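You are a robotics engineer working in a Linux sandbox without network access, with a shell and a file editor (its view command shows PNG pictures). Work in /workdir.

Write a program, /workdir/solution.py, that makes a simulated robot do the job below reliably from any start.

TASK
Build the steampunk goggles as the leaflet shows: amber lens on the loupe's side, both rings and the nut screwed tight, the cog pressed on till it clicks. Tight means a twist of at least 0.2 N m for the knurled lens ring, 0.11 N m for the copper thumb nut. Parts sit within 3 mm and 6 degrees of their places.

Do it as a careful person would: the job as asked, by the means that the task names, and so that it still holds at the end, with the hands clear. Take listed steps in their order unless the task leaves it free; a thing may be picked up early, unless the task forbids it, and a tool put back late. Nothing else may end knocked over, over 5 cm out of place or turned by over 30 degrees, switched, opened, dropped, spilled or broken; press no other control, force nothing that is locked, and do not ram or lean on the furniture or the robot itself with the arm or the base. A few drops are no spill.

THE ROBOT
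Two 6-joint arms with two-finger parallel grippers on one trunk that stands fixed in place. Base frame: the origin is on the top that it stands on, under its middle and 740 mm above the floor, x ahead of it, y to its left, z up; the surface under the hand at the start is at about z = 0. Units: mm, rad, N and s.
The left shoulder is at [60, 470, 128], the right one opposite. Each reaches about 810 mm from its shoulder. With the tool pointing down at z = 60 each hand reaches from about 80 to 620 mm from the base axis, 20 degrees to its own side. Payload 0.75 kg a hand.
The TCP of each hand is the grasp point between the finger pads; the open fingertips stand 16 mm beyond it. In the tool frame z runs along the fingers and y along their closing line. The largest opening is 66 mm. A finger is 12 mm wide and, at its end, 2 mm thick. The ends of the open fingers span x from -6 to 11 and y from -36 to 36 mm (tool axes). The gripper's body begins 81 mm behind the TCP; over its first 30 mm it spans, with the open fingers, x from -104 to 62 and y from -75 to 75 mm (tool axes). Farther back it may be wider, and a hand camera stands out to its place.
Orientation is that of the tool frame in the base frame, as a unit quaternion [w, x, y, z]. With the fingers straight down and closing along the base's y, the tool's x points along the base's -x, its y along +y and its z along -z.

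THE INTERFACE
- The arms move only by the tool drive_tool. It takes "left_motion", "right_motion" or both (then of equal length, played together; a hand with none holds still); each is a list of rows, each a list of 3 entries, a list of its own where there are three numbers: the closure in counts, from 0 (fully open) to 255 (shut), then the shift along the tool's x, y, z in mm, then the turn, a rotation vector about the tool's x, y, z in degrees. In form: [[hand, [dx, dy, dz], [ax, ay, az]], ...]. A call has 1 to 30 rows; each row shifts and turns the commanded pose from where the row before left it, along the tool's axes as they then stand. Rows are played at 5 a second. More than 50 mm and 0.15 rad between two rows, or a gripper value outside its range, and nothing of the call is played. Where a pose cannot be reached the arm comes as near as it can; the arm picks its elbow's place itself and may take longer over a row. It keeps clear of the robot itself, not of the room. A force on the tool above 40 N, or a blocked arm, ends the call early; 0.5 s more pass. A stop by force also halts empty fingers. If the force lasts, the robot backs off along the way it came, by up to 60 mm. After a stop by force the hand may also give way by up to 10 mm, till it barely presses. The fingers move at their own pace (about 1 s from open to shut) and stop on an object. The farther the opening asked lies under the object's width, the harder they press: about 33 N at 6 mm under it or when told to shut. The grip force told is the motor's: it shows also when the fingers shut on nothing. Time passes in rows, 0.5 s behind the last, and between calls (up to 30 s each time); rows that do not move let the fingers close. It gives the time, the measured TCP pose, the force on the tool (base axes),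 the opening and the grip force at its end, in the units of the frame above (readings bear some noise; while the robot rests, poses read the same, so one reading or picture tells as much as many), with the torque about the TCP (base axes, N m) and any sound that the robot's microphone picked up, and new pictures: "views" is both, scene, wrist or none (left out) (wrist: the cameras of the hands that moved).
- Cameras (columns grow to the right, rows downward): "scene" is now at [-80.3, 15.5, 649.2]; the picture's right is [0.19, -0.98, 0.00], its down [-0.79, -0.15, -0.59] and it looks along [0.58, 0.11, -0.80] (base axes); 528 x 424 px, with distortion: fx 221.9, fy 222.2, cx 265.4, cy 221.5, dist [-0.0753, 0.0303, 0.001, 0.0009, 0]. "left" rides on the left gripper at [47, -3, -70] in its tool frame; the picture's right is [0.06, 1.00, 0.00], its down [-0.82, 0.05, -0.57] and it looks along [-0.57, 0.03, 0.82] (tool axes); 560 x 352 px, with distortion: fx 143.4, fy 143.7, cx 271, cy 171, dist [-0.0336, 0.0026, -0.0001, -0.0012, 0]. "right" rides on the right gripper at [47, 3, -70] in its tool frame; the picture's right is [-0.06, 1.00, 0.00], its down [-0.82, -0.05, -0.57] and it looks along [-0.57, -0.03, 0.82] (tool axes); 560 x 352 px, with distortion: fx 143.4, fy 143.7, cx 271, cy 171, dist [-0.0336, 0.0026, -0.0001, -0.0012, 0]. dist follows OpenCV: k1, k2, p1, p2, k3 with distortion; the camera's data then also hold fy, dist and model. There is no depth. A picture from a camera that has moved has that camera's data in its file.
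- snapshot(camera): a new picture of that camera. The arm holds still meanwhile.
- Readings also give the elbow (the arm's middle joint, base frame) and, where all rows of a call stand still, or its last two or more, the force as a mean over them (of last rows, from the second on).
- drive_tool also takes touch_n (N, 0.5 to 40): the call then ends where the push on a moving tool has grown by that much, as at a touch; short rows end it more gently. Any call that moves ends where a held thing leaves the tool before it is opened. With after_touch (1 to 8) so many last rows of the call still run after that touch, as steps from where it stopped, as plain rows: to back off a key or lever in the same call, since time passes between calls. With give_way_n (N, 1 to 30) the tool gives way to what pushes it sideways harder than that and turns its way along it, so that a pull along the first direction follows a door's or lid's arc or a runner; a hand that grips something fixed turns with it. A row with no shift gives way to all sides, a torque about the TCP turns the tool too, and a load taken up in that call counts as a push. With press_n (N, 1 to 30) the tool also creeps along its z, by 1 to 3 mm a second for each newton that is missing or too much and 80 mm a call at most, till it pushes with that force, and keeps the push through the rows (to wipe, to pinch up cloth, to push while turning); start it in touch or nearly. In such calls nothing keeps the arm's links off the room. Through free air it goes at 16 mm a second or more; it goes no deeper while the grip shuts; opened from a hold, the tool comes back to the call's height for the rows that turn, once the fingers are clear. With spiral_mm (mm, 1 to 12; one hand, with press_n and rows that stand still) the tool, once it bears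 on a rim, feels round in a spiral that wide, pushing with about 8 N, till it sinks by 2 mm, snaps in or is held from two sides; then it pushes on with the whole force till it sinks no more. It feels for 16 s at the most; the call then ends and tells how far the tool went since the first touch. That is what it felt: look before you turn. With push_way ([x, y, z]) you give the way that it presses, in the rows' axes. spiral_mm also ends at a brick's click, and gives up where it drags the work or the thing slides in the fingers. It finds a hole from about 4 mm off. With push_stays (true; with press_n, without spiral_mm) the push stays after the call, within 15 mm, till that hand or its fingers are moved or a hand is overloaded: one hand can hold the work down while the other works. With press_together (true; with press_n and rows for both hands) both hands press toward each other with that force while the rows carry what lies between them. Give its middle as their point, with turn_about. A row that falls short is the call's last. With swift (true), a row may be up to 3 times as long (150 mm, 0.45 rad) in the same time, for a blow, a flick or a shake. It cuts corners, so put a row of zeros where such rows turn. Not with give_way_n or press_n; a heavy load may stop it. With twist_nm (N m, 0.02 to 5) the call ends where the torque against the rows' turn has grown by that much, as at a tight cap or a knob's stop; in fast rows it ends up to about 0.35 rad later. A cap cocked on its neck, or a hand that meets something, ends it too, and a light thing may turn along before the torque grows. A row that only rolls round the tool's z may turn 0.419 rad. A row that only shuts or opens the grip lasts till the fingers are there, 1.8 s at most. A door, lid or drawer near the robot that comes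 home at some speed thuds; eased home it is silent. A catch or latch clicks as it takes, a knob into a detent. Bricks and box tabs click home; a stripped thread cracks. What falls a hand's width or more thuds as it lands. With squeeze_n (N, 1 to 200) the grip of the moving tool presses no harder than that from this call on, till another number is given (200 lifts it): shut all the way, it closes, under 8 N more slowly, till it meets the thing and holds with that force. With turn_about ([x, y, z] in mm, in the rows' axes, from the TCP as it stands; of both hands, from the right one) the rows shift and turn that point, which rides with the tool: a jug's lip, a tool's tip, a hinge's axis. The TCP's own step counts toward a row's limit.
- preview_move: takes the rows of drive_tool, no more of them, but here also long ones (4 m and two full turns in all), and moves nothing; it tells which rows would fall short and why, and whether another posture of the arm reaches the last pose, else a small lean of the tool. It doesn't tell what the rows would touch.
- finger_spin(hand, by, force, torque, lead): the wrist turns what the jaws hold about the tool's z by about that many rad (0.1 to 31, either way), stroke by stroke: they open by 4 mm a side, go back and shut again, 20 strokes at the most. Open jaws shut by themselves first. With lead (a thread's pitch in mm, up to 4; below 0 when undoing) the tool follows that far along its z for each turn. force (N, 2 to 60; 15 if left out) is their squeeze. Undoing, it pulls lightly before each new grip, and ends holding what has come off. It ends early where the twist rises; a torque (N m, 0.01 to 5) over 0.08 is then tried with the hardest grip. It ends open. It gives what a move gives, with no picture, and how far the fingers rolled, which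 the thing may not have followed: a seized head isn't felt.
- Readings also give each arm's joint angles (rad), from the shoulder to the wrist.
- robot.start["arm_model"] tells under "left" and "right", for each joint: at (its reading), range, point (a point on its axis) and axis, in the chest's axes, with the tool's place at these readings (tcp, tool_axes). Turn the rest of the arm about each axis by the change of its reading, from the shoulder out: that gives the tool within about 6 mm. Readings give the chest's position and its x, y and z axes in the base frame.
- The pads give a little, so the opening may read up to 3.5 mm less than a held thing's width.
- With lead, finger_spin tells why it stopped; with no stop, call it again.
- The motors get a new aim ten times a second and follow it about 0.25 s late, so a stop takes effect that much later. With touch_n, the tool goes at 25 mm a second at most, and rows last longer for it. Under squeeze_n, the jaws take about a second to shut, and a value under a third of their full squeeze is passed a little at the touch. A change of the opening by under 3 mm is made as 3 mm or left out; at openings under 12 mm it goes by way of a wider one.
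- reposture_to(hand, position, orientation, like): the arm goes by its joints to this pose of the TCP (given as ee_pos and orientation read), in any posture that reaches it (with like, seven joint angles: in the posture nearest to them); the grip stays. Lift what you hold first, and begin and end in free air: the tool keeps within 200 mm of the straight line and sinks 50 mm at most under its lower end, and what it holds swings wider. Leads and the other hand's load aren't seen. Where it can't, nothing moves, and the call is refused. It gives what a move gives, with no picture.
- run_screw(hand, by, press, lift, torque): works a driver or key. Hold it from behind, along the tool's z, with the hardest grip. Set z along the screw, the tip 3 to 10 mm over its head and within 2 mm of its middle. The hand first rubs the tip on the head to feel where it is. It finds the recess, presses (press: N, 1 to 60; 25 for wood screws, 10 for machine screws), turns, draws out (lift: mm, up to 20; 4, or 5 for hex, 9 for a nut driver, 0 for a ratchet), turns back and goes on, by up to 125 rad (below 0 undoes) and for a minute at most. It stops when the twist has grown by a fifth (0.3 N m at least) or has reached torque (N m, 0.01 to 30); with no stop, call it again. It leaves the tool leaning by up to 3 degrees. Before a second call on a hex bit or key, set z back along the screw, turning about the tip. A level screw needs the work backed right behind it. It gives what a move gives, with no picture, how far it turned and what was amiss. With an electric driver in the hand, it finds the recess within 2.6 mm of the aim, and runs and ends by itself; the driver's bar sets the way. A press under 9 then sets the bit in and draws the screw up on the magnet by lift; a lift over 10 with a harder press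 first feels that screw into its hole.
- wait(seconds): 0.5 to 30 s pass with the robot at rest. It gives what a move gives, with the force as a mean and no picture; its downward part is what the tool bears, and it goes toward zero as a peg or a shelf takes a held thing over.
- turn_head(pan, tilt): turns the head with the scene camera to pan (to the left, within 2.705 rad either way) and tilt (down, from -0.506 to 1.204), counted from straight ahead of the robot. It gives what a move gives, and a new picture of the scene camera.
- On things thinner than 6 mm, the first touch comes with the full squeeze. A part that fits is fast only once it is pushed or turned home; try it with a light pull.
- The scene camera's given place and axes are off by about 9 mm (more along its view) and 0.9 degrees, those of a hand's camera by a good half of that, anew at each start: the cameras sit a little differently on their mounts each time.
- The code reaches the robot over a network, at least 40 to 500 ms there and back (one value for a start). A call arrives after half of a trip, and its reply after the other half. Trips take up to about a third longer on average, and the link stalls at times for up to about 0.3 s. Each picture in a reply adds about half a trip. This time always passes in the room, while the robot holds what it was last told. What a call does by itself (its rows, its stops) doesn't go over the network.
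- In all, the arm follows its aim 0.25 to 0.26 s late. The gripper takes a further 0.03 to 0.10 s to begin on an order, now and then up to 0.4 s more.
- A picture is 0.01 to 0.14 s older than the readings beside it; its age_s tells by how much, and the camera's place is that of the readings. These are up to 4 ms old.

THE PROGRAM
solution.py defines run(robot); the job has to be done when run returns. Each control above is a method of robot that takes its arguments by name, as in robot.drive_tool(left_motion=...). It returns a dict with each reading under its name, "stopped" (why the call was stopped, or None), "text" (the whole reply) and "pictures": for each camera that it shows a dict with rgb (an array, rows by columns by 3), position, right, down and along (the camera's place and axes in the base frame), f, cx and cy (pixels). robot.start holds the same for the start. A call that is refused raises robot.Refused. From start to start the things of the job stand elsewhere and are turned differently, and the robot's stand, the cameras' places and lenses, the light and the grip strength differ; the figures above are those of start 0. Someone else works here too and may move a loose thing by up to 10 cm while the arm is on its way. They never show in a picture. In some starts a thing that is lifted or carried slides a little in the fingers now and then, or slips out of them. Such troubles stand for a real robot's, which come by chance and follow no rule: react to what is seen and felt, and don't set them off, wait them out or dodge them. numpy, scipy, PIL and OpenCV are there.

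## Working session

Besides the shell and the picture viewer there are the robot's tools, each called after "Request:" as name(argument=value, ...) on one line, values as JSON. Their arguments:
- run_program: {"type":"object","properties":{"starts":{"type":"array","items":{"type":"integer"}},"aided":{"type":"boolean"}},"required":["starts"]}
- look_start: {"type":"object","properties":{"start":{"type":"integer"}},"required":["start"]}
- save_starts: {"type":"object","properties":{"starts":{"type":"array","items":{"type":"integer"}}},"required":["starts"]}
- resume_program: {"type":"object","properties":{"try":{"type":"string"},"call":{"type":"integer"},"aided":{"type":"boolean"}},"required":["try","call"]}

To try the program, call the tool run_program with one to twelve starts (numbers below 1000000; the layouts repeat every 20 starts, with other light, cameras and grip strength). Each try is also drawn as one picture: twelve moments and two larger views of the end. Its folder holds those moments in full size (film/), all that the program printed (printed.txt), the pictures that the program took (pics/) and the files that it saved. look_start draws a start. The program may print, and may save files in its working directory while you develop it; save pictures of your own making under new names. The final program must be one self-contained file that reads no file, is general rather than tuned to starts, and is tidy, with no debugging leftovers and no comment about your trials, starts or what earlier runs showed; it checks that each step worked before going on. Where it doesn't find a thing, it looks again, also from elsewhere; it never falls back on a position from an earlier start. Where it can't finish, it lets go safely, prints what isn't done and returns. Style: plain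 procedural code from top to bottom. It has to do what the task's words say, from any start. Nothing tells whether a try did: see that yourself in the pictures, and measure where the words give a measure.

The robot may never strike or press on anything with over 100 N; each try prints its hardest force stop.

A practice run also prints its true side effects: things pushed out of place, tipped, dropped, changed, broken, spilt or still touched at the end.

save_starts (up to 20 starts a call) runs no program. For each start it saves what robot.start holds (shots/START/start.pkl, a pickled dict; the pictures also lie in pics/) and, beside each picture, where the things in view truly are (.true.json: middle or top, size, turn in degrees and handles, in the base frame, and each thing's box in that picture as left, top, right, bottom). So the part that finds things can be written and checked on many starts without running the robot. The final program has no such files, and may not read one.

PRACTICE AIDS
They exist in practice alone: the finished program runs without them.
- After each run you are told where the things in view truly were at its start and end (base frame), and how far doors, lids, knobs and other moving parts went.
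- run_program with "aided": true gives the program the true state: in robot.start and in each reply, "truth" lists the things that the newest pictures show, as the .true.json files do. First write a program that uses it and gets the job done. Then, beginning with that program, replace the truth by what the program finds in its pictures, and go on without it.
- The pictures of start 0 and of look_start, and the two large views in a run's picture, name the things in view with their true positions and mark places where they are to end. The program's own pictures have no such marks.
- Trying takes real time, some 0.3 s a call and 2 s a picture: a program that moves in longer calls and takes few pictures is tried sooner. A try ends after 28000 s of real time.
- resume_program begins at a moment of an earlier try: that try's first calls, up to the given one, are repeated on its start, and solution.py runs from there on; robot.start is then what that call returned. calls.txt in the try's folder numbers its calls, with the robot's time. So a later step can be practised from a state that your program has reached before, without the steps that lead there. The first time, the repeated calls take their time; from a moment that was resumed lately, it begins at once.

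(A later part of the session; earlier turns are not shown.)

```bash
cd /workdir && cat src/h_handle.py
```

```text
# ---------------------------------------------------------------- taking and placing

def travel(hand, T):
    """Goes to T over whatever is in the way."""
    arm, here, other = S.arm[hand], tool(hand), HANDS[hand == "left"]
    if abs(tool(other)[1, 3]) < 400 and not S.arm[other].pressing:
        park(other)
    carried = extent(arm.holding, arm.held) if arm.holding else np.zeros((0, 3))
    points = np.vstack([carried, finger_points(opening(hand)), BODY])
    height = travel_height(here[:3, 3], T[:3, 3], np.vstack([points @ here[:3, :3].T, points @ T[:3, :3].T]))
    start, end = (shift(z=max(height - P[2, 3], 0)) @ P for P in (here, T))
    if here[2, 3] < height - 3:
        move(hand, start)
    if arm.adrift:
        anchor(hand)
    for through in route(hand, start, end, carried) or [end]:
        move(hand, through)
    if T[2, 3] < height - 3:
        move(hand, T)


def look(hand):
    """A picture from where the empty hand is, which also keeps the arm's calibration fresh."""
    view = snapshot(hand)
    sight(view)
    return view


def aside(hand, T):
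    """A pose near T from which the camera sees past the fingers, or else T."""
    things = obstacles(S.arm[hand].holding)
    for x, y in ((-38, 0), (-25, 25), (-25, -25), (0, 35), (0, -35), (25, 0)):
        if strain(hand, T @ shift(x, y), opening(hand), things) < np.inf:
            return T @ shift(x, y)
    return T


def still_held(hand):
    return opening(hand) > 2 * S.arm[hand].holding.radius - 5


def check_held(hand):
    if not still_held(hand):
        raise Trouble(f"the {S.arm[hand].holding.name} has slipped out of the fingers")


def see_held(hand, view):
    """Measures whether the part has slid down in the fingers, and masks it in the picture.

    The shiny cog shows too little of its outline for that.
    """
    check_held(hand)
    arm = S.arm[hand]
    part, camera, pads = arm.holding, inv(mount(hand)), shift(2, 0, FINGERTIP - BITE)
    down = unit(-view.tool[2, :3] * [1, 0, 1])
    doubt = np.diag(np.square([0.6, 0.3, 0.4, 0.01, 0.08 if part is S.frame else 0.01, 0.05]))

    def slid(length, x):
        return shift(*down * length) @ pads @ twist(x) @ inv(pads) @ arm.gripped
    best, out = 0.2, []  # DEBUGVAR
    for length in () if part.kind == "cog" else (0, 3, 4.5, 6):
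        found = locate([view], part.shape, lambda x: [camera @ slid(length, x)], doubt, 60, 1)
        out.append(f"{found.quality:.2f}/{found.surprise:.0f}")  # DEBUG
        if found.surprise < 20 and found.quality * (0.75 if length else 1) > best:
            best, arm.held = found.quality * (0.75 if length else 1), slid(length, found.x)
    say(' held', part.name, untwist(inv(pads) @ arm.held @ inv(arm.gripped) @ pads) * DEG, *out)  # DEBUG
    if norm((arm.held - arm.gripped)[:3, 3]) > 2.5:
        arm.gripped = arm.held
    pixels = project(view, apply(camera @ arm.held, part.shape.edges[:, :3]))
    cover(view, cv2.convexHull(pixels.clip(-2000, 2000).astype(np.float32))[:, 0], 3)


def see_frame(hand, hidden_by_hand=False):
    """Measures the frame's pose anew, and that of a part in the hand."""
    view = snapshot(hand)
    if S.arm[hand].holding:
        see_held(hand, view)
    expected = shift(*S.frame.pose[:2, 3], ground(S.frame.pose[:3, 3])) @ turn(z=heading(S.frame.pose))
    best, least = S.frame.pose if hidden_by_hand else None, 0.22
    for scale in (0.6, 2) if hidden_by_hand else (0.6, 2, 5):
        T, quality = refit(S.frame.shape, expected, [view], spread(1.2 * scale, 0.8, 0.005, 0.014 * scale))
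        say(' frame', scale, untwist(inv(expected) @ T) * DEG, round(quality, 2))  # DEBUG
        if quality > least:
            best, least = T, quality + 0.06
        if quality > 0.48:
            break
    if best is None:
        raise Trouble("the frame is not where it was")
    S.frame.pose = best
    return view


def approach(way):
    """Brings the open hand over a part and measures its pose from there. Tells whether it lies as was thought."""
    part, hand = way.part, way.hand
    S.tag = part.name + ' take'  # DEBUG
    above = part.pose @ way.hold @ shift(z=-(part.height - part.hold + BITE + 12))
    grip(hand, wide(part))
    travel(hand, aside(hand, shift(z=10) @ above))
    views = [look(hand)]
    settle(hand, above, 2.0, 2.0, 3)
    views.append(look(hand))
    update_view(views[0])
    doubt = spread(3, 0.8, 0.02, 0.05) if tilt(part.pose) < 0.03 else spread(2.5, 2, 0.07, 0.05)
    T, quality = refit(part.shape, part.pose, views, doubt, 300, 4)
    say(part.name, 'seen', untwist(inv(part.pose) @ T) * DEG, round(quality, 2))  # DEBUG
    if part.kind in ("spacer", "nut", "cog") and not part.fallen:
        other, merit = examine(part, shift(*apply(T, [0, 0, part.height / 2])[:2]), views)
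        if merit > max(quality + 0.05, 0.4) and abs(tilt(other) - tilt(T)) > 0.4:
            say(' POSTURE', round(np.degrees(tilt(other))), round(merit, 2))  # DEBUG
            part.pose = levelled(part, other)
            return False
    if quality < (0.24 if part is S.frame else 0.27):
        raise Trouble(f"the {part.name} is not where it was")
    part.pose = levelled(part, T) if tilt(T) > TOPPLED else T
    return True


def take(way):
    """Picks up the part under the hand."""
    part, hand, hold, arm = way.part, way.hand, way.hold, S.arm[way.hand]
    settle(hand, part.pose @ hold @ shift(z=-(part.height - part.hold + BITE + 4)), 1.0)
    settle(hand, part.pose @ hold, 1.0, 0.8)
    if norm(miss(hand, part.pose @ hold)[0]) > 3.5:
        raise Trouble(f"the fingers do not get round the {part.name}")
    gripped = inv(tool(hand)) @ part.pose
    arm.held = arm.gripped = shift(y=-apply(gripped @ hold, [2, 0, FINGERTIP - BITE])[1]) @ gripped
    grip(hand, 0)
    say(' gripped', miss(hand, part.pose @ hold)[0], state(hand))  # DEBUG
    if not -2 < opening(hand) + 1.3 - 2 * part.radius < (6 if part is S.frame else 1.6):
        raise Trouble(f"the fingers missed the {part.name}")
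    arm.holding = part
    move(hand, shift(z=16) @ tool(hand))
    see_held(hand, snapshot(hand))


def holding_at(hand, target):
    """Tool pose that brings the held part to a target."""
    return target @ inv(S.arm[hand].held)


def loosen(hand, width):
    """Takes the load off the hand and opens its fingers."""
    steer(hand, tool(hand), free=False)
    S.arm[hand].holding = None
    grip(hand, min(width, OPEN))


def let_go(hand, width):
    loosen(hand, width)
    T = tool(hand)
    settle(hand, T @ shift(z=-10), 2.0, 3.0, 2)
    move(hand, shift(z=14) @ T @ shift(z=-14))


def lift_off(hand):
    """Raises fingertips that press on something."""
    steer(hand, tool(hand), free=False)
    move(hand, shift(z=40) @ tool(hand))


def set_down(hand, target):
    """Puts the held part down on the board or the table."""
    part = S.arm[hand].holding
    S.tag = part.name + ' down'  # DEBUG
    travel(hand, shift(z=14) @ holding_at(hand, target))
    see_held(hand, snapshot(hand))
    settle(hand, shift(z=5) @ holding_at(hand, target), 1.5, 2.0, 5)
    left = lower(hand, shift(z=-3) @ holding_at(hand, target), 2) - 3
    say(' set down', round(left, 1), state(hand))  # DEBUG
    check_held(hand)
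    if part is S.frame and left > 3.5 and target is not part.pose:
        raise Trouble("something lies where the frame was to go")
    part.pose = levelled(part, tool(hand) @ S.arm[hand].held)
    let_go(hand, wide(part))
    if part is S.frame:
        see_frame(hand)


def put_on(hand, seat):
    """Lowers the held part onto its seat on the frame, feeling round it where it stays on the rim."""
    part = S.arm[hand].holding
    S.tag = part.name + ' put'  # DEBUG

    def at(height, offset=(0, 0)):
        return shift(*offset, height) @ holding_at(hand, S.frame.pose @ seat)
    clear = max(part.entry + 14, POST_TOP + 12 - seat[2, 3])
    for offset in ((0, 0), (0, 0), (1.3, 0), (-1.3, 0), (0, 1.3), (0, -1.3)):
        travel(hand, aside(hand, at(clear)))
        see_frame(hand)
        move(hand, at(clear))
        settle(hand, at(part.entry + 8), 1.5)
        see_frame(hand, hidden_by_hand=True)
        settle(hand, at(part.entry + 3, offset), 0.6, 1.0, 12)
        say(' hover', miss(hand, at(part.entry + 3, offset))[0])  # DEBUG
        left = lower(hand, at(part.rest - 1.5, offset), 4) - 1.5
        say(' lowered', round(left, 1), miss(hand, at(part.rest, offset))[0], state(hand))  # DEBUG
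        check_held(hand)
        if left < min(0.63 * (part.entry - part.rest), 6):
            return
        settle(hand, at(part.entry + 7), 1.5, 1.5, 4)
    raise Trouble(f"the {part.name} does not go onto its seat")


def press(hand):
    """Pushes the cog onto its peg, harder and harder, till it clicks."""
    T, out = tool(hand), []  # DEBUGVAR
    for push in range(7, 30, 3):
        clicked = "snap" in S.heard or "click" in S.heard
        if steer(hand, shift(z=tool(hand)[2, 3] - T[2, 3]) @ T, push, free=False) or clicked:
            break
        out.append(f"{push}:{S.reply[hand + '_ft_force'][2]}/{tool(hand)[2, 3] - T[2, 3]:.1f}" + ''.join(extra(S.reply)))  # DEBUG
    say(' press', *out)  # DEBUG
    if "snap" not in S.heard and "click" not in S.heard:
        raise Trouble("the cog does not click onto its peg")


def check_seated(hand, part):
    """Makes sure in a picture that a part has stayed where it was put on the frame."""
    view, expected = see_frame(hand), part.fitted
    T, quality = refit(part.shape, S.frame.pose @ expected, [view], spread(1.5, 1, 0.04, 0.04))
    off = untwist(inv(S.frame.pose @ expected) @ T)
    say(' seated', part.name, off * DEG, round(quality, 2))  # DEBUG
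    if quality < 0.15 or norm(off[:2]) > 4:
        mark_fitted(part, None)
        raise Trouble(f"the {part.name} has not stayed on its seat")


def carry(way):
    """Takes a part and brings it to its seat, or to a place on the way there."""
    part, hand = way.part, way.hand
    say('PLAN', part.name, hand, round(way.cost, 1), 'seat' if way.seat is not None else way.target[:3, 3], round(lean(way.target @ way.hold), 2))  # DEBUG
    if not approach(way):
        return
    take(way)
    S.begun |= part is S.frame or way.seat is not None
    if way.seat is None:
        set_down(hand, way.target)
        part.fallen = False
        return
    S.heard = ""
    put_on(hand, way.seat)
    if part.kind == "cog":
        press(hand)
    mark_fitted(part, shift(z=0 if part.kind == "cog" else part.rest) @ way.seat)
    let_go(hand, 2 * part.radius + 8)
    check_seated(hand, part)


def drag(way):
    """Draws a part along under the shut fingertips."""
    hand = way.hand
    S.tag = way.part.name + ' drag'  # DEBUG
    say('DRAG', way.part.name, hand, round(way.cost, 1), way.start[:3, 3], way.target[:3, 3], round(lean(way.start), 2))  # DEBUG
    grip(hand, 0)
    travel(hand, shift(z=20) @ way.start)
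    settle(hand, shift(z=10) @ way.start, 1.5)
    snapshot(hand)  # DEBUG
    left = lower(hand, shift(z=-14) @ way.start, 3)  # DEBUGVAR
    say(' pressed', round(left - 14, 1), state(hand))  # DEBUG
    snapshot(hand)  # DEBUG
    for share in np.linspace(0.1, 1, 10):
        T = shift(*share * (way.target - way.start)[:3, 3]) @ way.start
        if steer(hand, shift(z=tool(hand)[2, 3] - T[2, 3]) @ T, 3, free=False):
            break
        say('  drag', miss(hand, T)[0], state(hand))  # DEBUG
    snapshot(hand)  # DEBUG
    lift_off(hand)
    S.sure = False


# ---------------------------------------------------------------- screwing

# Turn that runs freely for sure; step then, step after it, step once the twist rises (rad); growth of the twist that
# is tight at once, and that is tight when it is measured six times out of ten (N m).
THREADS = {"ring": (6.0, 0.8, 0.25, 0.08, 0.36, 0.22), "nut": (33.0, 1.3, 0.3, 0.1, 0.26, 0.1)}


def hold_frame(hand):
    S.tag = 'hold'  # DEBUG
    T = on_strap(S.frame.pose, hand)[1]
    grip(hand, 0)
    travel(hand, shift(z=30) @ T)
    settle(hand, shift(z=8) @ T, 1.5)
    S.arm[hand].pressing = True
    left = lower(hand, shift(z=-5) @ T, 10)
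    say('hold', round(left, 1), joints(hand), state(hand))  # DEBUG
    if left > 14:
        raise Trouble("something is in the way of holding the frame down")


def release_frame(hand):
    S.arm[hand].pressing = False
    lift_off(hand)
    park(hand)


def round_part(part, height, spin):
    """Tool pose round a part on the frame, at a height over the hold."""
    return S.frame.pose @ shift(*part.fitted[:3, 3]) @ grasp([0, 0, part.hold + height], spin, pad=0)


def grip_round(hand, part, spin):
    """Shuts the fingers on a ring or the nut on the frame."""
    settle(hand, round_part(part, 0, spin), 0.8, 0.8, 6)
    grip(hand, 0)
    say(' regrip', miss(hand, round_part(part, 0, spin))[0], state(hand))  # DEBUG
    if opening(hand) < 2 * part.radius - 7:
        mark_fitted(part, None)
    if abs(opening(hand) + 1.3 - 2 * part.radius) > 3:
        raise Trouble(f"the fingers missed the {part.name}")


def twist_to(hand, part, spin, push):
    """Turns the gripped ring or nut, bearing down on it as long as the fingers have not slid down its side."""
    T = round_part(part, 0, spin)
    sunk = T[2, 3] - tool(hand)[2, 3]
    early = steer(hand, shift(z=-sunk) @ T, push * (sunk < 1 + part.pitch), free=False)
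    if early:
        raise Trouble(f"the {hand} hand was held up on the {part.name}: {early}")


def growth(part):
    """How far each twist that was measured on a ring or the nut lies above that of its free run."""
    twists = np.array(part.twists)
    return twists - np.percentile(twists, 40) if len(twists) > 4 else np.zeros(len(twists))


def note_turn(part):
    sunk = part.rest if part.fast else min(part.turned * part.pitch / (2 * np.pi), part.rest)
    mark_fitted(part, shift(z=part.rest - sunk) @ part.seat)


def stroke(hand, part, spin, last):
    """Grips a ring or the nut and turns it clockwise till the last spin, till it is tight or till the fingers roll off."""
    free_run, long, short, careful, tight, lasting = THREADS[part.kind]
    grip_round(hand, part, spin)
    width, rolled, out = opening(hand), False, []  # DEBUGVAR
    while spin > last + 0.05 and not part.fast and not rolled:
        step = careful if (growth(part)[-2:] > 0.075).any() else long if part.turned + long <= free_run + 0.5 else short
        step = min(step, spin - last)
        spin, part.turned = spin - step, part.turned + step
        twist_to(hand, part, spin, 3)
        part.twists.append(roll_torque(hand))
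        rolled = opening(hand) < width - 1.2 or norm(miss(hand, round_part(part, 0, spin))[0][:2]) > 4
        part.slips += rolled and part.turned > free_run and growth(part)[-4:].max() > 0.075
        part.fast = growth(part)[-1] > tight or (growth(part)[-10:] > lasting).sum() >= 6 or part.slips >= 2
        out.append(f"{part.turned:.1f}:{part.twists[-1]:.2f}" + ''.join(extra(S.reply)))  # DEBUG
    say(' stroke', ' '.join(out), miss(hand, round_part(part, 0, spin))[0], 'ROLLED' if rolled else '', opening(hand))  # DEBUG
    note_turn(part)


def middle_spin(hand, part):
    """The spin round a part on the frame at which the wrist can turn equally far both ways."""
    return -SIDE[hand] * joints_for(hand, round_part(part, 0, 0))[5]


def ease(hand, part, angle):
    """Turns a ring or the nut back by an angle."""
    S.tag = part.name + ' ease'  # DEBUG
    say('EASE', part.name, angle)  # DEBUG
    spin = middle_spin(hand, part) - angle / 2
    grip(hand, wide(part))
    travel(hand, round_part(part, part.height + 6, spin))
    see_frame(hand)
    settle(hand, round_part(part, part.height, spin), 1.0, 2.0)
    grip_round(hand, part, spin)
    part.fast, part.turned, part.slips, part.eased = False, max(part.turned - angle, 0), 0, part.eased + 1
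    part.twists = [value for value, grown in zip(part.twists, growth(part)) if grown < 0.06]
    for back in np.linspace(0, angle, 7)[1:]:
        twist_to(hand, part, spin + back, 0)
        say('  back', round(back, 2), round(roll_torque(hand), 2))  # DEBUG
    note_turn(part)
    let_go(hand, 2 * part.radius + 5)


def screw(hand, part):
    """Turns a ring or the nut, stroke by stroke, till it is tight."""
    S.tag = part.name + ' screw'  # DEBUG
    middle, things = middle_spin(hand, part), obstacles()
    first = min(middle + np.arange(2.75, 1.5, -0.2),
                key=lambda spin: strain(hand, round_part(part, 0, spin), wide(part), things) - spin)
    grip(hand, wide(part))
    travel(hand, round_part(part, part.height + 6, first))
    for count in range(16):
        see_frame(hand)
        if part.kind == "ring" or count == 0:
            settle(hand, round_part(part, part.height, first), 1.0, 2.0)
        stroke(hand, part, first, middle - 2.75)
        if part.kind == "ring" or part.fast:
            let_go(hand, 2 * part.radius + 5)
        else:
            loosen(hand, wide(part))
        if part.fast:
            return
        grip(hand, wide(part))
        drive(hand, [np.r_[S.arm[hand].aim[:5], joints_for(hand, round_part(part, 0, first))[5]]])
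    raise Trouble(f"the {part.name} does not get tight")


def fasten(part):
    """Screws a ring or the nut tight while the other hand holds the frame down; backs it off once if it binds early."""
    hand, helper = hands_for(part)
    hold_frame(helper)
    screw(hand, part)
    if part.turned < THREADS[part.kind][0] and not part.eased:
        ease(hand, part, min(part.turned + 0.7, 4.5))
        screw(hand, part)
    release_frame(helper)
    check_seated(hand, part)


# ---------------------------------------------------------------- the loupe's swing

def swung(swing):
    """The loupe's pose on the frame when it is swung by an angle from over the middle of the amber lens."""
    return S.parts["loupe"].seat @ turn(z=swing - LOUPE_LEAD)


def swing_of(point):
    return np.arctan2(*apply(inv(S.frame.pose @ swung(0)), point)[1::-1])


def at_glass(height, swing, spin):
    return S.frame.pose @ swung(swing) @ grasp([LOUPE_LENGTH, 0, 6 + height], spin, pad=2.5)


def see_loupe(hand, spin):
    """How far the loupe is swung."""
    loupe = S.parts["loupe"]
    S.tag = 'loupe centre'  # DEBUG
    grip(hand, 50)
    travel(hand, at_glass(22, 0, spin))
    view = see_frame(hand)
    T, quality = refit(loupe.shape, S.frame.pose @ loupe.fitted, [view], spread(0.5, 0.8, 0.01, 0.15), 400)
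    swing = swing_of(apply(T, [LOUPE_LENGTH, 0, 0]))
    say(' loupe', round(np.degrees(swing), 1), untwist(inv(S.frame.pose @ swung(0)) @ T) * DEG, round(quality, 2))  # DEBUG
    if quality < 0.25:
        raise Trouble("the loupe is not seen over the amber lens")
    mark_fitted(loupe, swung(swing))
    return swing


def swing_loupe(hand, spin):
    """Takes the loose loupe by its glass and swings it over the amber lens."""
    swing, aim = see_loupe(hand, spin), 0.0
    grip(hand, 44)
    settle(hand, at_glass(10, swing, spin), 1.0, 2.0)
    settle(hand, at_glass(0, swing, spin), 0.8, 0.8, 6)
    grip(hand, 0)
    for _ in range(8):
        steer(hand, at_glass(0, aim, spin), free=False)
        left = swing_of(apply(tool(hand), [2.5, 0, FINGERTIP]))
        say('  swing', round(np.degrees(aim), 1), round(np.degrees(left), 1), state(hand))  # DEBUG
        if abs(left) < 0.012:
            break
        aim -= np.clip(0.7 * left, -0.03, 0.03)
    mark_fitted(S.parts["loupe"], swung(0))
    let_go(hand, 44)


def centre(loupe):
    """Checks that the clamped loupe's glass is over the amber lens; if not, eases the nut and swings it there."""
    (hand, helper), nut = hands_for(loupe), S.parts["nut"]
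    spin = min((0, np.pi), key=lambda way: strain(hand, at_glass(0, 0, way), 46, obstacles()))
    loupe.fast = abs(see_loupe(hand, spin)) < min(0.045 + 0.012 * nut.eased, 0.085)
    if not loupe.fast:
        hold_frame(helper)
        ease(hand, nut, 1.5)
        swing_loupe(hand, spin)
        screw(hand, nut)
        release_frame(helper)
```

```bash
cd /workdir && cat src/z_run.py src/i_fallen.py
```

```text
# ---------------------------------------------------------------- the job

JOB = (("fit", "amber lens"), ("fit", "green lens"), ("fit", "first ring"), ("fit", "second ring"), ("screw", "second ring"),
       ("screw", "first ring"), ("fit", "spacer"), ("fit", "loupe"), ("fit", "nut"), ("screw", "nut"), ("centre", "loupe"),
       ("fit", "cog"))


def undone():
    return [(action, S.parts[name]) for action, name in JOB
            if S.parts[name].fitted is None or (action != "fit" and not S.parts[name].fast)]


def search():
    """Looks over the whole table with all cameras, each time from somewhat other places."""
    S.tag = ''  # DEBUG
    views = [scene_view()]
    for hand in HANDS:
        grip(hand, OPEN)
        views += survey(hand, SURVEY_SHIFTS[S.surveys % len(SURVEY_SHIFTS)])
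        park(hand)
    S.surveys += 1
    for part, places in find_parts(views):
        if part is S.frame:
            raise Trouble("the frame is not found")
        find_fallen(part, places, views)
    S.sure = True
    say('FOUND', {p.name[:3]: p.pose if p.pose is None else (*p.pose[:3, 3].round().astype(int).tolist(), int(np.degrees(tilt(p.pose)))) for p in S.parts.values() if p.fitted is None})  # DEBUG


def clear_hands():
    """Puts back what a hand still holds and takes both hands out of the way."""
    for hand in HANDS:
        arm = S.arm[hand]
        if arm.holding and not still_held(hand):
            arm.holding.pose, arm.holding.fallen = tool(hand) @ arm.held, arm.holding is not S.frame
        if arm.holding and still_held(hand):
            set_down(hand, arm.holding.pose)
        elif arm.pressing:
            release_frame(hand)
        elif tool(hand)[2, 3] < 110:
            let_go(hand, opening(hand) + 8)
        arm.holding = None
    for hand in HANDS:
        park(hand)


def work():
    """Does the next thing toward the first step that is not done."""
    action, part = undone()[0]
    if part.pose is None and part.fitted is None:
        raise Trouble(f"the {part.name} is not found")
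    way = next_way(part)
    if way:
        (drag if way.hold is None else carry)(way)
    else:
        (fasten if action == "screw" else centre)(part)


def attempt(step):
    """Runs a step; where it does not work, the table has to be looked over again."""
    try:
        step()
        return True
    except (Trouble, S.robot.Refused, np.linalg.LinAlgError) as trouble:
        print(f"Trouble: {trouble}.")
        say('TROUBLE', trouble)  # DEBUG
        S.sure, S.troubles = False, S.troubles + 1
        for arm in S.arm.values():
            arm.lead = FRICTION
        return False


def run(robot):
    begin(robot)
    S.parts = new_parts()
    S.frame, S.sure, S.begun, S.troubles = S.parts["frame"], False, False, 0
    for _ in range(70):
        if not undone() or S.troubles > 12:
            break
        if S.sure:
            attempt(work)
        elif attempt(clear_hands):
            attempt(search)
    any(attempt(clear_hands) for _ in range(3))
    print("Not done: " + ", ".join(f"{action} the {part.name}" for action, part in undone()) if undone()
          else "The goggles are built.")


# ---------------------------------------------------------------- parts that have fallen, or were not found

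def look_round(place):
    """Close pictures of a place from several sides."""
    views, things = [], obstacles()
    for hand in HANDS if place[1, 3] > 0 else HANDS[::-1]:
        for yaw in np.radians([-100, -30, 40, 110, 170]):
            T = hand_down([*place[:2, 3], 110], -SIDE[hand] * yaw) @ shift(-12)
            if len(views) < 4 and strain(hand, T, OPEN, things) < np.inf:
                travel(hand, T)
                views.append(look(hand))
    return views


def sunk(part, poses, leeway):
    """How deep a part at each of many poses lies in the ground or the frame, less some leeway over its hollow cups."""
    points = apply(poses, part.shape.edges[::2, :3])
    height = ground(points)
    for x, y, radius, top in columns(S.frame, S.frame.pose):
        within = np.hypot(points[..., 0] - x, points[..., 1] - y) < radius - 3.5
        height = np.maximum(height, within * (top - leeway * (radius > 20)))
    return (height - points[..., 2]).max(axis=-1)


def tinted(part, poses, views):
    """How much the pictures show the part's colour where it would be at each of many poses."""
    inner = np.vstack([circle(outer - min(3, (outer - max(bore, 0)) / 2), high - 1.5, x, y)[::3, :3]
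                       for x, y, outer, bore, _, high in part.shape.tubes])
    like = count = 0
    for view in views:
        rgb, weight = colours(view, apply(poses, inner))
        like = like + (likeness(tint(rgb, wood(view)), *LOOKS[part.name][0]) * (weight > 0)).sum(axis=1)
        count = count + (weight > 0).sum(axis=1)
    return like / (count + 1)


def best_nearby(part, posture, views):
    """The best of many poses round a posture that lie on the ground or the frame, with its score."""
    poses = np.tile(posture, (400, 1, 1))
    poses[:, :2, 3] += S.random.normal(size=(400, 2)) * 12
    poses[:, 2, 3] += sunk(part, poses, S.random.uniform(0, 6, (400, 1)))
    score = np.mean([evidence(view, inv(view.pose) @ poses, outline(part.shape, apply(inv(poses[0]), view.pose[:3, 3]))[::2],
                              False, part.shape.strong) for view in views], axis=0) + 0.3 * tinted(part, poses, views)
    return score.max(), poses[score.argmax()]


def at_seat(part, T, seat):
    """Whether a part at T sits on a seat, screwed down or not."""
    off = apply(inv(S.frame.pose @ seat) @ T, [0, 0, part.height / 2]) - [0, 0, part.height / 2]
    return norm(off[:2]) < 3 and abs(off[2]) < 3 + part.rest * (part.kind != "lens")


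def judge(part, start, views):
    """The merit of the pose near start that the pictures bear out best, and that pose."""
    T, quality = refit(part.shape, start, views, spread(2, 2, 0.12, 0.1), 100, 2)
    if part.kind in SAME_BOTH_WAYS and tilt(T) > np.pi / 2:
        T = T @ shift(z=part.height) @ turn(x=np.pi)
    twins = [p.pose if p.fitted is None else S.frame.pose @ p.fitted for p in S.parts.values()
             if p.kind == part.kind and p is not part]
    if any(twin is not None and norm((twin - T)[:3] @ [0, 0, part.height / 2, 1]) < 8 for twin in twins):
        return 0.0, T
    colour = min(0.12 * np.log((tinted(part, T[None], views)[0] + 0.005) / 0.15), 0.1)
    depth = 0 if at_seat(part, T, part.seat) else max(sunk(part, T[None], 6)[0] - 1.5, 0)
    witnesses = sum(colours(view, apply(T, part.shape.edges[None, :, :3]))[1].min() > 0.1 for view in views)
    say('    judged', part.name, apply(T, [part.middle, 0, part.height / 2]), round(np.degrees(tilt(T))), round(quality, 2), round(colour, 2), round(depth, 1), witnesses)  # DEBUG
    return quality + colour - 0.03 * depth - 0.12 * max(2 - witnesses, 0) - 0.1 * (tilt(T) > 2.4), T


def rummage(part, place, views):
    """Like examine, but more widely, for any posture, and on top of the frame as well."""
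    views = closest(views, np.r_[place[:2, 3], 30], 7)
    if len(views) < 2:
        return 0.0, place
    upright, starts = shift(*place[:2, 3]) @ turn(z=heading(place)), []
    overturned = [] if part.kind in SAME_BOTH_WAYS else [(upright @ turn(x=np.pi), 0.2, 15)]
    for middle, scale, count in [(upright, 0.04, 10), (upright, 0.2, 50), (upright, 2.0, 70)] + overturned:
        trials = [best_nearby(part, middle @ turn(*angles) @ shift(-part.middle, 0, -part.height / 2), views)
                  for angles in S.random.normal(size=(count, 3)) * [scale, scale, 1.5 * scale]]
        starts += [T for _, T in sorted(trials, key=lambda trial: -trial[0])[:2 + count // 25]]
    seat = S.frame.pose @ shift(z=part.rest / 2) @ part.seat
    if norm((seat - place)[:2, 3]) < 60:
        starts.append(seat)
    return max((judge(part, start, views) for start in starts), key=lambda found: found[0])


def way_up(nut, views):
    """The pose of the nut with its collar at the right end; overturned, it has its wheel down on the ground."""
    views = closest(views, nut.pose[:3, 3], 7)
    if tilt(nut.pose) > 0.3:
        return collar_end(nut.pose, views)
    wheel, _ = refit(NUT_WHEEL, nut.pose, views, spread(1, 1.5, 0.01, 0.1), 60, 2)
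    return rested(nut, wheel @ END_FOR_END) if wheel[2, 3] < rested(nut, wheel)[2, 3] - 1.4 else nut.pose


def find_fallen(part, places, views):
    """Looks closely round each place in turn till the part is seen beyond doubt."""
    part.pose, best = None, 0.45
    for place in places:
        S.tag = part.name + ' round'  # DEBUG
        views = views + look_round(place)
        merit, T = rummage(part, place, views)
        say(' rummaged', part.name, place[:2, 3], T[:3, 3], round(np.degrees(tilt(T))), round(merit, 2))  # DEBUG
        if merit > best:
            part.pose, best = levelled(part, T), merit
        if best > 0.6:
            break
    if part.pose is not None and part.kind == "nut":
        part.pose = levelled(part, way_up(part, views))
    for lens in S.parts.values():
        if part.pose is not None and part.kind == lens.kind == "lens" and at_seat(part, part.pose, lens.seat):
            part.pose = S.frame.pose @ lens.seat
            if lens is part:
                mark_fitted(part, part.seat)
```

```bash
cd /workdir && cat src/f_room.py src/e_shapes.py
```

```text
# ---------------------------------------------------------------- room for the hand, and the choice of a grasp

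PINS = ((70, -180), (70, -240), (0, -190))  # on the board
LEAFLET_HALF, LEAFLET_DEPTH, LEAFLET_TOP = 210.0, 96.0, 265.0
BEST_SITE = (230.0, 22.0)  # where both arms reach the frame most easily
TOPPLED = 0.9  # a part that is tilted more has to be stood up
DRAG = 35.0  # how far a part is drawn that cannot be taken where it lies
BITE = 3.5  # how far the fingertips reach past the point where they hold a part
BODY = np.array([(x, y, z) for x, y, near in ((-104, 0, -90), (-104, 25, -90), (-104, -25, -90), (62, 22, -58), (62, -22, -58),
                                              (30, 75, -81), (30, -75, -81), (-30, 75, -81), (-30, -75, -81), (0, 75, -60),
                                              (0, -75, -60), (-60, 0, -81), (62, 0, -58)) for z in (near, -125)])


def finger_points(width):
    return np.array([(x, side * (width / 2 + y), FINGERTIP - h) for side in (1, -1) for h in (0, 8, 16, 28, 42, 58)
                     for x in (-3.5 - 0.35 * h, 3, 9.5 + 0.2 * h) for y in (0, 2.5 + 0.42 * h)])


def columns(part, T):
    """Upright cylinders (x, y, radius, top) that cover a part at T."""
    if part.kind == "frame":
        pieces = [(x, y, outer, high) for x, y, outer, _, _, high in part.shape.tubes] + [(*PEG, 1.5, PEG_TOP)]
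        pieces += [(0, y, 14, 6) for y in (-110, -92, -74, 74, 92, 110)] + [(8, 0, 13, 17), (18, -75, 11, BRACKET_TOP)]
    elif part.kind == "loupe":
        pieces = [(0, 0, 6.5, 8), (13, 0, 4, 6), (24, 0, 4, 6), (LOUPE_LENGTH, 0, 15, 8)]
    else:
        outer = 11 if part.kind == "cog" else part.radius
        return np.array([[*apply(T, [0, 0, z])[:2], outer, apply(T, [0, 0, z])[2] + outer * np.sin(lean(T))]
                         for z in (0, part.height)])
    return np.array([[*apply(T, [x, y, top])[:2], radius, apply(T, [x, y, top])[2]] for x, y, radius, top in pieces])


def loose_parts():
    return [part for part in S.parts.values() if part.pose is not None and part.fitted is None]


def obstacles(*but):
    """Cylinders over the board's pins and all that lies about."""
    pins = [(*apply(S.board, [*pin, 0])[:2], 3, 21) for pin in PINS]
    return np.vstack([pins] + [columns(part, part.pose) for part in loose_parts() if not any(part is p for p in but)])


def off_things(points, things, upward=1.0):
    """Least distance from points to upright cylinders; distances upward count so many times."""
    beside = norm(points[:, None, :2] - things[:, :2], axis=2) - things[:, 2]
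    return np.maximum(beside, upward * (points[:, 2:] - things[:, 3])).min()


def off_ground(points, upward=1.0):
    beside = (abs(apply(inv(S.board), points)[:, :2]) - BOARD_HALF).max(1)
    return min(upward * points[:, 2].min(), np.maximum(beside, upward * (points[:, 2] - BOARD_TOP)).min())


def off_fixtures(points):
    """Least distance from points to the leaflet, the camera's pole and the arms' feet."""
    x, y, z = abs(apply(inv(S.leaflet), points)).T
    return min(np.maximum(y - LEAFLET_HALF, x - LEAFLET_DEPTH * (1 - z / LEAFLET_TOP)).min() - 5,
               norm(points[:, :2], axis=1).min() - 50, norm(abs(points[:, :2]) - [60, 470], axis=1).min() - 95)


def gap(these, those):
    """Least distance across between two sets of cylinders."""
    return (norm(these[:, None, :2] - those[:, :2], axis=2) - these[:, 2:3] - those[:, 2]).min()


def strain(hand, T, width, things):
    """How awkward it is to have the hand at T: 0 at best, infinite where it cannot be."""
    q = joints_for(hand, T)
    if not allowed(q):
        return np.inf
    body, fingers = apply(T, BODY), apply(T, finger_points(width))
    room = min(off_things(fingers, things, 3.0), off_ground(fingers, 3.0), off_things(body, things + [0, 0, 14, 5]),
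               off_ground(body) - 5, off_fixtures(np.vstack([body, fingers])))
    if room < 1.5:
        return np.inf
    stretch = 0.3 * max(1.5 - q[2], 0) + 3 * max(0.85 - q[2], 0) + 15 * max(q[0] - JOINT_HIGH[0] + 0.04, 0)
    return 0.03 * max(9 - room, 0) ** 2 + 2 * lean(T) + stretch + 0.1 * q[5] ** 2 + max(abs(q[3]) - 0.6, 0)


def wide(part):
    """Opening with which the fingers go round a part."""
    return min(OPEN, 2 * part.radius + 16)


def grasp(point, spin, pitch=0.0, pad=2.0):
    """Tool pose, in a part's frame, that holds it at a point."""
    return shift(*point) @ turn(z=spin) @ turn(y=pitch) @ hand_down([0, 0, FINGERTIP - BITE]) @ shift(-pad)


def tilt(T):
    return np.arccos(np.clip(T[2, 2], -1, 1))


def grasps(part, T):
    """Ways to take a part at T, each with what speaks against it. A toppled part has its y axis level."""
    if part.kind == "frame":
        taken = [p.seat[1, 3] for p in S.parts.values() if p.kind == "ring" and p.fitted is not None and not p.fast]
        return [(grasp([0, y, part.hold], spin + skew, pitch), abs(skew) + 2 * abs(pitch))
                for y in (CUP_Y, -CUP_Y) if y not in taken
                for spin in (np.pi / 2, -np.pi / 2) for skew in (-0.3, 0, 0.3) for pitch in (-0.25, 0, 0.25)]
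    if tilt(T) > TOPPLED:
        return [(grasp([0, 0, part.hold + along], spin, side * (pitch - tilt(T))), 0.3 * abs(along))
                for spin, side in ((0, 1), (np.pi, -1)) for pitch in (0, 0.3, 0.5, 0.62, 0.72) for along in (-1, 0, 1)]
    spins = np.radians(np.arange(0, 360, 15))
    if part.kind == "loupe":
        spins = spins[abs(np.cos(spins)) > 0.8]
    by_the_top = [(grasp([0, 0, part.hold + 2.5], spin), 2.5) for spin in spins if part.fallen]
    return by_the_top + [(grasp([0, 0, part.hold + 5 * abs(pitch)], spin, pitch), 2 * abs(pitch) + 6 * pitch ** 2)
                         for spin in spins for pitch in (0, -0.2, 0.2, -0.4, 0.4, -0.6, 0.6)]


def route(hand, A, B, carried):
    """Poses through which the hand gets from A to B clear of the fixtures, turning on the way, first or last; or None."""
    points = np.vstack([BODY, [0, 0, FINGERTIP], carried])

    def clear(a, b):
        qa, qb = joints_for(hand, a), joints_for(hand, b)
        between = [pose(true_pose(hand, qa + t * (qb - qa))[:3, :3], a[:3, 3] + t * (b[:3, 3] - a[:3, 3]))
                   for t in np.arange(1, 8) / 8]
        return all(allowed(joints_for(hand, T), 0.02) and off_fixtures(apply(T, points)) > 0 for T in between)
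    middle = shift(*(A[:3, 3] + B[:3, 3]) / 2)
    for through in ([], [pose(A[:3, :3], B[:3, 3])], [pose(B[:3, :3], A[:3, 3])],
                    [middle @ pose(A[:3, :3]), middle @ pose(B[:3, :3])]):
        poses = [A] + through + [B]
        if all(reachable(hand, T) for T in through) and all(map(clear, poses, poses[1:])):
            return poses[1:]
    return None


def extent(part, held):
    """Points on a held part's rim, in the tool frame."""
    return apply(held, part.shape.edges[::7, :3])


def plan(part, targets):
    """The easiest way to take a part and bring it to one of the targets (pose, what speaks against it), or None."""
    things, best, lift = obstacles(part), SimpleNamespace(cost=np.inf), shift(z=45)
    ways = [(cost + strain(hand, part.pose @ hold, wide(part), things), hand, hold)
            for hand in HANDS for hold, cost in grasps(part, part.pose)]
    for cost, hand, hold in sorted(ways, key=lambda way: way[0]):
        for target, more in targets:
            if cost + more < best.cost - 0.1:
                total = cost + more + strain(hand, target @ hold, 2 * part.radius + 6, things)
                if total < best.cost and route(hand, lift @ part.pose @ hold, lift @ target @ hold, extent(part, inv(hold))):
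                    best = SimpleNamespace(cost=total, part=part, hand=hand, hold=hold, target=target, seat=None)
    return best if best.cost < np.inf else None


def spun(T, part):
    """All poses in which a part sits as at T."""
    return [T @ turn(z=spin) for spin in np.radians(np.arange(0, 360, 360 if part.kind == "loupe" else 20))]


def travel_height(a, b, offsets):
    """Height of the TCP at which points at offsets from it clear everything on the way from a to b."""
    things = obstacles(*(arm.holding for arm in S.arm.values()))
    span = (b - a)[:2]
    along = np.clip((things[:, :2] - a[:2]) @ span / max(span @ span, 1e-6), 0, 1)
    beside = norm(things[:, :2] - a[:2] - along[:, None] * span, axis=1) - things[:, 2]
    near = beside[:, None] < norm(offsets[:, :2], axis=1) + 30
    floor = (30 if norm(span) > 60 else MAT_TOP) - offsets[:, 2].min()
    return (things[:, 3:] - offsets[:, 2])[near].max(initial=floor) + 16


# ---------------------------------------------------------------- where to work, and where to put things aside

def hands_for(part):
    """The hand on the side of a part's seat, and the other one."""
    return HANDS if part.seat[1, 3] > 0 else HANDS[::-1]


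def on_strap(site, hand):
    """The easiest pose, and its strain, in which a hand leans outward with its fingertips on its end of the strap."""
    pins, ways = obstacles(*S.parts.values()), []
    for skew in (0, -0.3, 0.3, -0.55, 0.55):
        T = (site @ shift(0, SIDE[hand] * 110, 3) @ turn(z=skew) @ turn(x=-SIDE[hand] * 0.65) @ hand_down([0, 0, FINGERTIP])
             @ shift(-2.5))
        ways.append((strain(hand, shift(z=2) @ T, 0, pins) + abs(skew), T))
    return min(ways, key=lambda way: way[0])


def workplace(site):
    """The room that the frame and the hands that hold it down need at a site."""
    holds = [on_strap(site, hand) for hand in HANDS]
    return SimpleNamespace(pose=site, footprint=columns(S.frame, site), strain=sum(cost for cost, _ in holds),
                           hands=np.vstack([apply(T, np.vstack([BODY, finger_points(0)])) for _, T in holds]))


def in_the_way(part, T, place):
    own = columns(part, T)
    if gap(own, place.footprint) < max(7, 20 - part.radius):
        return True
    return part.kind not in ("lens", "ring") and off_things(place.hands, own + [0, 0, 8, 8]) < 4


def hindrances(place):
    return [part for part in loose_parts() if part is not S.frame and in_the_way(part, part.pose, place)]


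def site_strain(site, margin):
    """How awkward it is for both hands to work on the frame at a site."""
    pins, footprint = obstacles(*S.parts.values()), columns(S.frame, site)
    if gap(footprint, pins) < margin or (abs(apply(inv(S.board), footprint[:, :3])[:, :2]) > BOARD_HALF - 9 - margin).any():
        return np.inf
    place = workplace(site)
    total = place.strain + 2.0 * len(hindrances(place)) + 0.4 * np.ptp(ground(apply(site, [[20, 0, 0], [-20, 0, 0]])))
    for hand, point in (("left", (0, CUP_Y)), ("left", (0, -CUP_Y)), ("right", (0, -CUP_Y)), ("right", POST), ("right", PEG)):
        total += strain(hand, hand_down(apply(site, [*point, 50]), -SIDE[hand]), 0, pins)
    return total + (norm(site[:2, 3] - BEST_SITE) / 55) ** 2


def sites():
    return [shift(x, y, ground(np.array([x, y]))) @ turn(z=yaw)
            for x in range(215, 295, 13) for y in range(-20, 61, 16) for yaw in (-0.25, 0, 0.25)]


def spots(part, tilts):
    """Free, level places for a part at the given tilts, from which the hand on its seat's side can take it on."""
    hand, things, found = hands_for(part)[0], obstacles(part), []
    size = 35 if part.kind == "loupe" else part.radius
    for x in range(140, 420, 30):
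        for y in range(-320, 321, 40):
            rim = circle(size + 6, 0, x, y)[:, :3]
            if np.ptp(ground(rim)) > 0 or gap(np.array([[x, y, size]]), things) < 25 or off_fixtures(rim) < 10:
                continue
            onward = None
            for yaw in np.arange(8) * np.pi / 4:
                T = [rested(part, shift(x, y) @ turn(z=yaw) @ turn(y=angle) @ shift(-part.middle, 0, -part.height / 2))
                     for angle in tilts]
                if onward is None or tilts[0] > TOPPLED or part.kind == "loupe":
                    holds = [grasp([0, 0, part.hold], spin, side * max(tilts[0] - 0.62, 0))
                             for spin, side in ((0, -1), (np.pi, 1))]
                    onward = np.inf if in_the_way(part, T[0], S.place) else min(
                        strain(hand, T[0] @ hold, wide(part), things) for hold in holds)
                remote = norm(np.subtract((x, y), S.place.pose[:2, 3])) / 200 + 0.5 * (ground(rim)[0] == 0)
                found += [(target, onward + remote + 2 * abs(angle - tilts[0])) for target, angle in zip(T, tilts)]
    return sorted((spot for spot in found if spot[1] < np.inf), key=lambda spot: spot[1])


def way_aside(part):
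    """A way to a free place, at which a toppled part is stood up if that can be done at once."""
    if tilt(part.pose) <= TOPPLED:
        return plan(part, spots(part, [0]))
    return plan(part, spots(part, [0, 0.12, 0.22])) or plan(part, spots(part, [np.pi / 2, np.pi / 2 + 0.1]))


def workable(part):
    """Whether the frame lies flat where the hands reach what a part's step needs."""
    (hand, helper), things = hands_for(part), obstacles(*S.parts.values())
    flat = np.ptp(ground(columns(S.frame, S.frame.pose))) < 2
    held = not part.pitch or on_strap(S.frame.pose, helper)[0] < np.inf
    return flat and held and strain(hand, hand_down(apply(S.frame.pose @ part.seat, [0, 0, 20]), -SIDE[hand]), 0, things) < 3


def way_to_site(part):
    """Chooses the work site. Gives a way to bring the frame there, or None if it may stay."""
    S.place = workplace(S.frame.pose)
    stay = site_strain(S.frame.pose, 0) - 1.5
    if stay < 2 or (S.begun and workable(part)):
        return None
    way = plan(S.frame, sorted((site for site in ((T, site_strain(T, 7)) for T in sites()) if site[1] < stay),
                               key=lambda site: site[1]))
    if way:
        S.place = workplace(way.target)
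    elif stay == np.inf and not workable(part):
        raise Trouble("the frame cannot be brought to where both hands reach it")
    return way


def way_off(part):
    """A way to move the frame off a part that lies close beside it."""
    own, others = columns(part, part.pose), obstacles(S.frame)
    roomy = [T for T in sites() if gap(columns(S.frame, T), own) > 20 and gap(columns(S.frame, T), others) > 7]
    return plan(S.frame, sorted(((T, site_strain(T, 3)) for T in roomy), key=lambda site: site[1]))


def way_to_seat(part):
    """A way to the part's seat if there is an easy one, else to a place from which there will be."""
    way = None
    if tilt(part.pose) < (0.2 if part.kind == "cog" else TOPPLED):
        way = plan(part, [(S.frame.pose @ shift(z=part.rest + 0.5) @ T, 0) for T in spun(part.seat, part)])
    if way is None or way.cost > 4:
        other = way_aside(part)
        if other and (way is None or other.cost + 0.5 < way.cost):
            return other
    if way:
        way.seat = shift(z=-part.rest - 0.5) @ inv(S.frame.pose) @ way.target
    return way


def way_to_drag(part):
    """A way to draw a part toward the middle of the board with shut fingertips."""
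    things, own, ways = obstacles(part), columns(part, part.pose), []
    top = apply(part.pose, [LOUPE_LENGTH if part.kind == "loupe" else 0, 0, part.height])
    for bearing in np.radians(np.arange(0, 360, 30)):
        pull = shift(DRAG * np.cos(bearing), DRAG * np.sin(bearing))
        across, along = abs(apply(inv(S.board) @ pull, top)[:2])
        if gap(np.column_stack([apply(pull, own[:, :3])[:, :2], own[:, 2:]]), things) > 3:
            for hand, yaw, pitch in product(HANDS, np.radians(np.arange(0, 360, 30)), (0, -0.3, 0.3, -0.6, 0.6)):
                T = shift(*top + pull[:3, 3] / 7) @ turn(z=yaw) @ turn(y=pitch) @ hand_down([0, 0, FINGERTIP]) @ shift(-2.5)
                cost = strain(hand, T, 0, things) + strain(hand, pull @ T, 0, things) + (across + max(along - 200, 0)) / 5
                ways.append(SimpleNamespace(cost=cost, part=part, hand=hand, hold=None, start=T, target=pull @ T))
    return min((way for way in ways if way.cost < np.inf), key=lambda way: way.cost, default=None)


def next_way(part):
    """The next thing to move so that a part gets onto the frame or can be fastened there; None if all is ready."""
    way = way_to_site(part)
    hindering = hindrances(S.place) if way or part.fitted is not None else []
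    if hindering:
        part, way = hindering[0], way_aside(hindering[0])
    elif way or part.fitted is not None:
        return way
    else:
        way = way_to_seat(part)
    neighbours = sorted((p for p in loose_parts() if p is not part and p is not S.frame),
                        key=lambda p: gap(columns(p, p.pose), columns(part, part.pose)))
    for neighbour in neighbours[:1]:
        if way is None and gap(columns(neighbour, neighbour.pose), columns(part, part.pose)) < 40:
            way = way_aside(neighbour)
    if way is None and gap(columns(S.frame, S.frame.pose), columns(part, part.pose)) < 15:
        way = way_off(part)
    way = way or way_to_drag(part)
    if way is None:
        raise Trouble(f"no hand can take the {part.name} where it lies")
    return way
# ---------------------------------------------------------------- the kit
# A part's frame has its origin in the middle of its underside. The loupe's is at its eye, with x toward the glass.
# The goggle frame's y runs along the straps, and the post stands at +x, -y.

CUP_Y, POST, PEG = 40.0, np.array([22.0, -82.0]), np.array([15.0, 0.0])
LEDGE_TOP, NECK_TOP, BRACKET_TOP, POST_TOP, BOSS_TOP, PEG_TOP = 26.5, 31.3, 14.0, 55.0, 31.0, 38.5
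LOUPE_LENGTH = norm(POST - [0, -CUP_Y])
LOUPE_YAW = np.arctan2(-CUP_Y - POST[1], -POST[0])
LOUPE_LEAD = 0.04  # tightening the nut drags the loupe clockwise, so it is set a little the other way


def turned_part(radius, low, high, bore=0.0, x=0.0):
    """Edges and tube of a cylinder, with or without a bore."""
    edges = [circle(radius, low, x), circle(radius, high, x)] + [circle(bore, z, x) for z in (low, high) if bore]
    return edges, [(x, 0, radius, bore, low, high)]


def joined(*pieces, strong=10.0):
    return make_shape(sum((edges for edges, _ in pieces), []), sum((tubes for _, tubes in pieces), []), strong)


def moved(shape, T):
    """Edges and tubes of a shape that stands upright at T."""
    edges = np.column_stack([apply(T, shape.edges[:, :3]), shape.edges[:, 3:6] @ T[:3, :3].T, shape.edges[:, 6:]])
    return [edges], [(*apply(T, [x, y, 0])[:2], outer, inner, low + T[2, 3], high + T[2, 3])
                     for x, y, outer, inner, low, high in shape.tubes]


def bare_frame():
    edges, tubes = [circle(5.5, BOSS_TOP, *PEG), circle(2.5, POST_TOP, *POST)], []
    for side in (1, -1):
        edges += [circle(r, z, 0, side * CUP_Y) for r, z in ((22, NECK_TOP), (19, LEDGE_TOP), (27, 25))]
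        edges += [rectangle(13.3, 9.3, 6, 2.0, (-0.7, -0.5, 0)) + np.r_[0, side * 111.8, np.zeros(7)]]
        edges += [straight((x, side * 68, 2.5), (x, side * 101, 2.5), 3) for x in (10, -10)]
        tubes += [(0, side * CUP_Y, 24.5, 22, LEDGE_TOP, NECK_TOP), (0, side * CUP_Y, 27, 19, 0, 25)]
    bracket = shift(*POST, BRACKET_TOP) @ turn(z=LOUPE_YAW)
    edges += [straight(*apply(bracket, [[-4, y, 0], [20, y, 0]])) for y in (7, -7)]
    return edges, tubes + [(*POST, 2.1, 0, BRACKET_TOP, 47), (*POST, 2.5, 0, 47, POST_TOP), (*PEG, 5.5, 0, 26.1, BOSS_TOP)]


def kind(shape, radius, height, hold, rest=0.0, entry=0.0, pitch=0.0, middle=0.0):
    """radius, hold: where the fingers take it; over its seat, it meets the frame at entry and is let go at rest."""
    return SimpleNamespace(shape=shape, radius=radius, height=height, hold=hold, rest=rest, entry=entry, pitch=pitch,
                           middle=middle)


STEM = [straight((7, -2.2, 5.5), (32, -2.2, 5.5)), straight((32, 2.2, 5.5), (7, 2.2, 5.5))], []
COG = [circle(10.8, 2), circle(7, 3), circle(7, 9.5)], [(0, 0, 7, -1, 2.7, 7.7)]
NUT_WHEEL = joined(turned_part(10.5, 4.3, 14.3))
END_FOR_END = shift(z=18.6) @ turn(y=np.pi)  # leaves the nut's wheel where it is
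KINDS = {
    "frame": kind(joined(bare_frame(), strong=15.0), 27, POST_TOP, 15.0),
    "lens": kind(joined(turned_part(21, 0, 8.5)), 21, 8.5, 6.5, 2.5, 5.0),
    "ring": kind(joined(turned_part(28.2, 0, 14.4), ([circle(18, 14.4)], [])), 29, 14, 8.0, 3.0, 8.0, 2.0),
    "spacer": kind(joined(turned_part(6.9, 0, 26.3, 3.2)), 7, 26, 19.0, 0.0, 41.0),
    "loupe": kind(joined(turned_part(6.5, 0, 8, 2.75), turned_part(15, 0, 8, 12.5, LOUPE_LENGTH), STEM), 6.5, 8, 5.5, 0.0, 15.0, middle=28.0),
    "nut": kind(joined(turned_part(10.5, 4.3, 14.3, 2.9), turned_part(6, 0, 4.3, 2.9)), 11, 14, 9.5, 4.0, 7.0, 0.8),
    "cog": kind(joined(COG), 7, 14, 8.5, 3.0, 7.5),
}
SAME_BOTH_WAYS = ("lens", "spacer", "loupe")
# In the leaflet's order: name, kind, and the part's place on the frame.
STEPS = (
    ("frame", "frame", np.eye(4)),
    ("amber lens", "lens", shift(0, -CUP_Y, LEDGE_TOP)),
    ("green lens", "lens", shift(0, CUP_Y, LEDGE_TOP)),
    ("first ring", "ring", shift(0, -CUP_Y, 24)),
    ("second ring", "ring", shift(0, CUP_Y, 24)),
    ("spacer", "spacer", shift(*POST, BRACKET_TOP)),
    ("loupe", "loupe", shift(*POST, BRACKET_TOP + 26) @ turn(z=LOUPE_YAW + LOUPE_LEAD)),
    ("nut", "nut", shift(*POST, BRACKET_TOP + 34)),
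    ("cog", "cog", shift(*PEG, BOSS_TOP)),
)


def new_parts():
    """pose: in the base frame while the part is loose; fitted: its pose on the frame once it is there."""
    return {name: SimpleNamespace(name=name, kind=key, seat=seat, pose=None, last_seen=[], fallen=False, fitted=None,
                                  fast=False, turned=0.0, twists=[], slips=0, eased=0, **vars(KINDS[key]))
            for name, key, seat in STEPS}


def mark_fitted(part, where):
    """Notes that a part is on the frame, or no longer is, and redraws the frame's outline."""
    part.fitted, part.fallen = where, where is None
    if where is None:
        part.pose, part.fast, part.turned, part.twists, part.slips = S.frame.pose @ part.seat, False, 0.0, [], 0
    S.frame.shape = joined(bare_frame(), *(moved(p.shape, p.fitted) for p in S.parts.values() if p.fitted is not None),
                           strong=15.0)


def spread(across, up, tilt, yaw):
    return np.diag(np.array([across, across, up, tilt, tilt, yaw]) ** 2)


def refit(shape, T, views, covariance, guesses=150, refined=3):
    """Best pose of a shape near T, and how much of its outline the pictures bear out."""
    cameras = [inv(view.pose) @ T for view in views]
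    found = locate(views, shape, lambda x: [camera @ twist(x) for camera in cameras], covariance, guesses, refined)
    return T @ twist(found.x), found.quality
```

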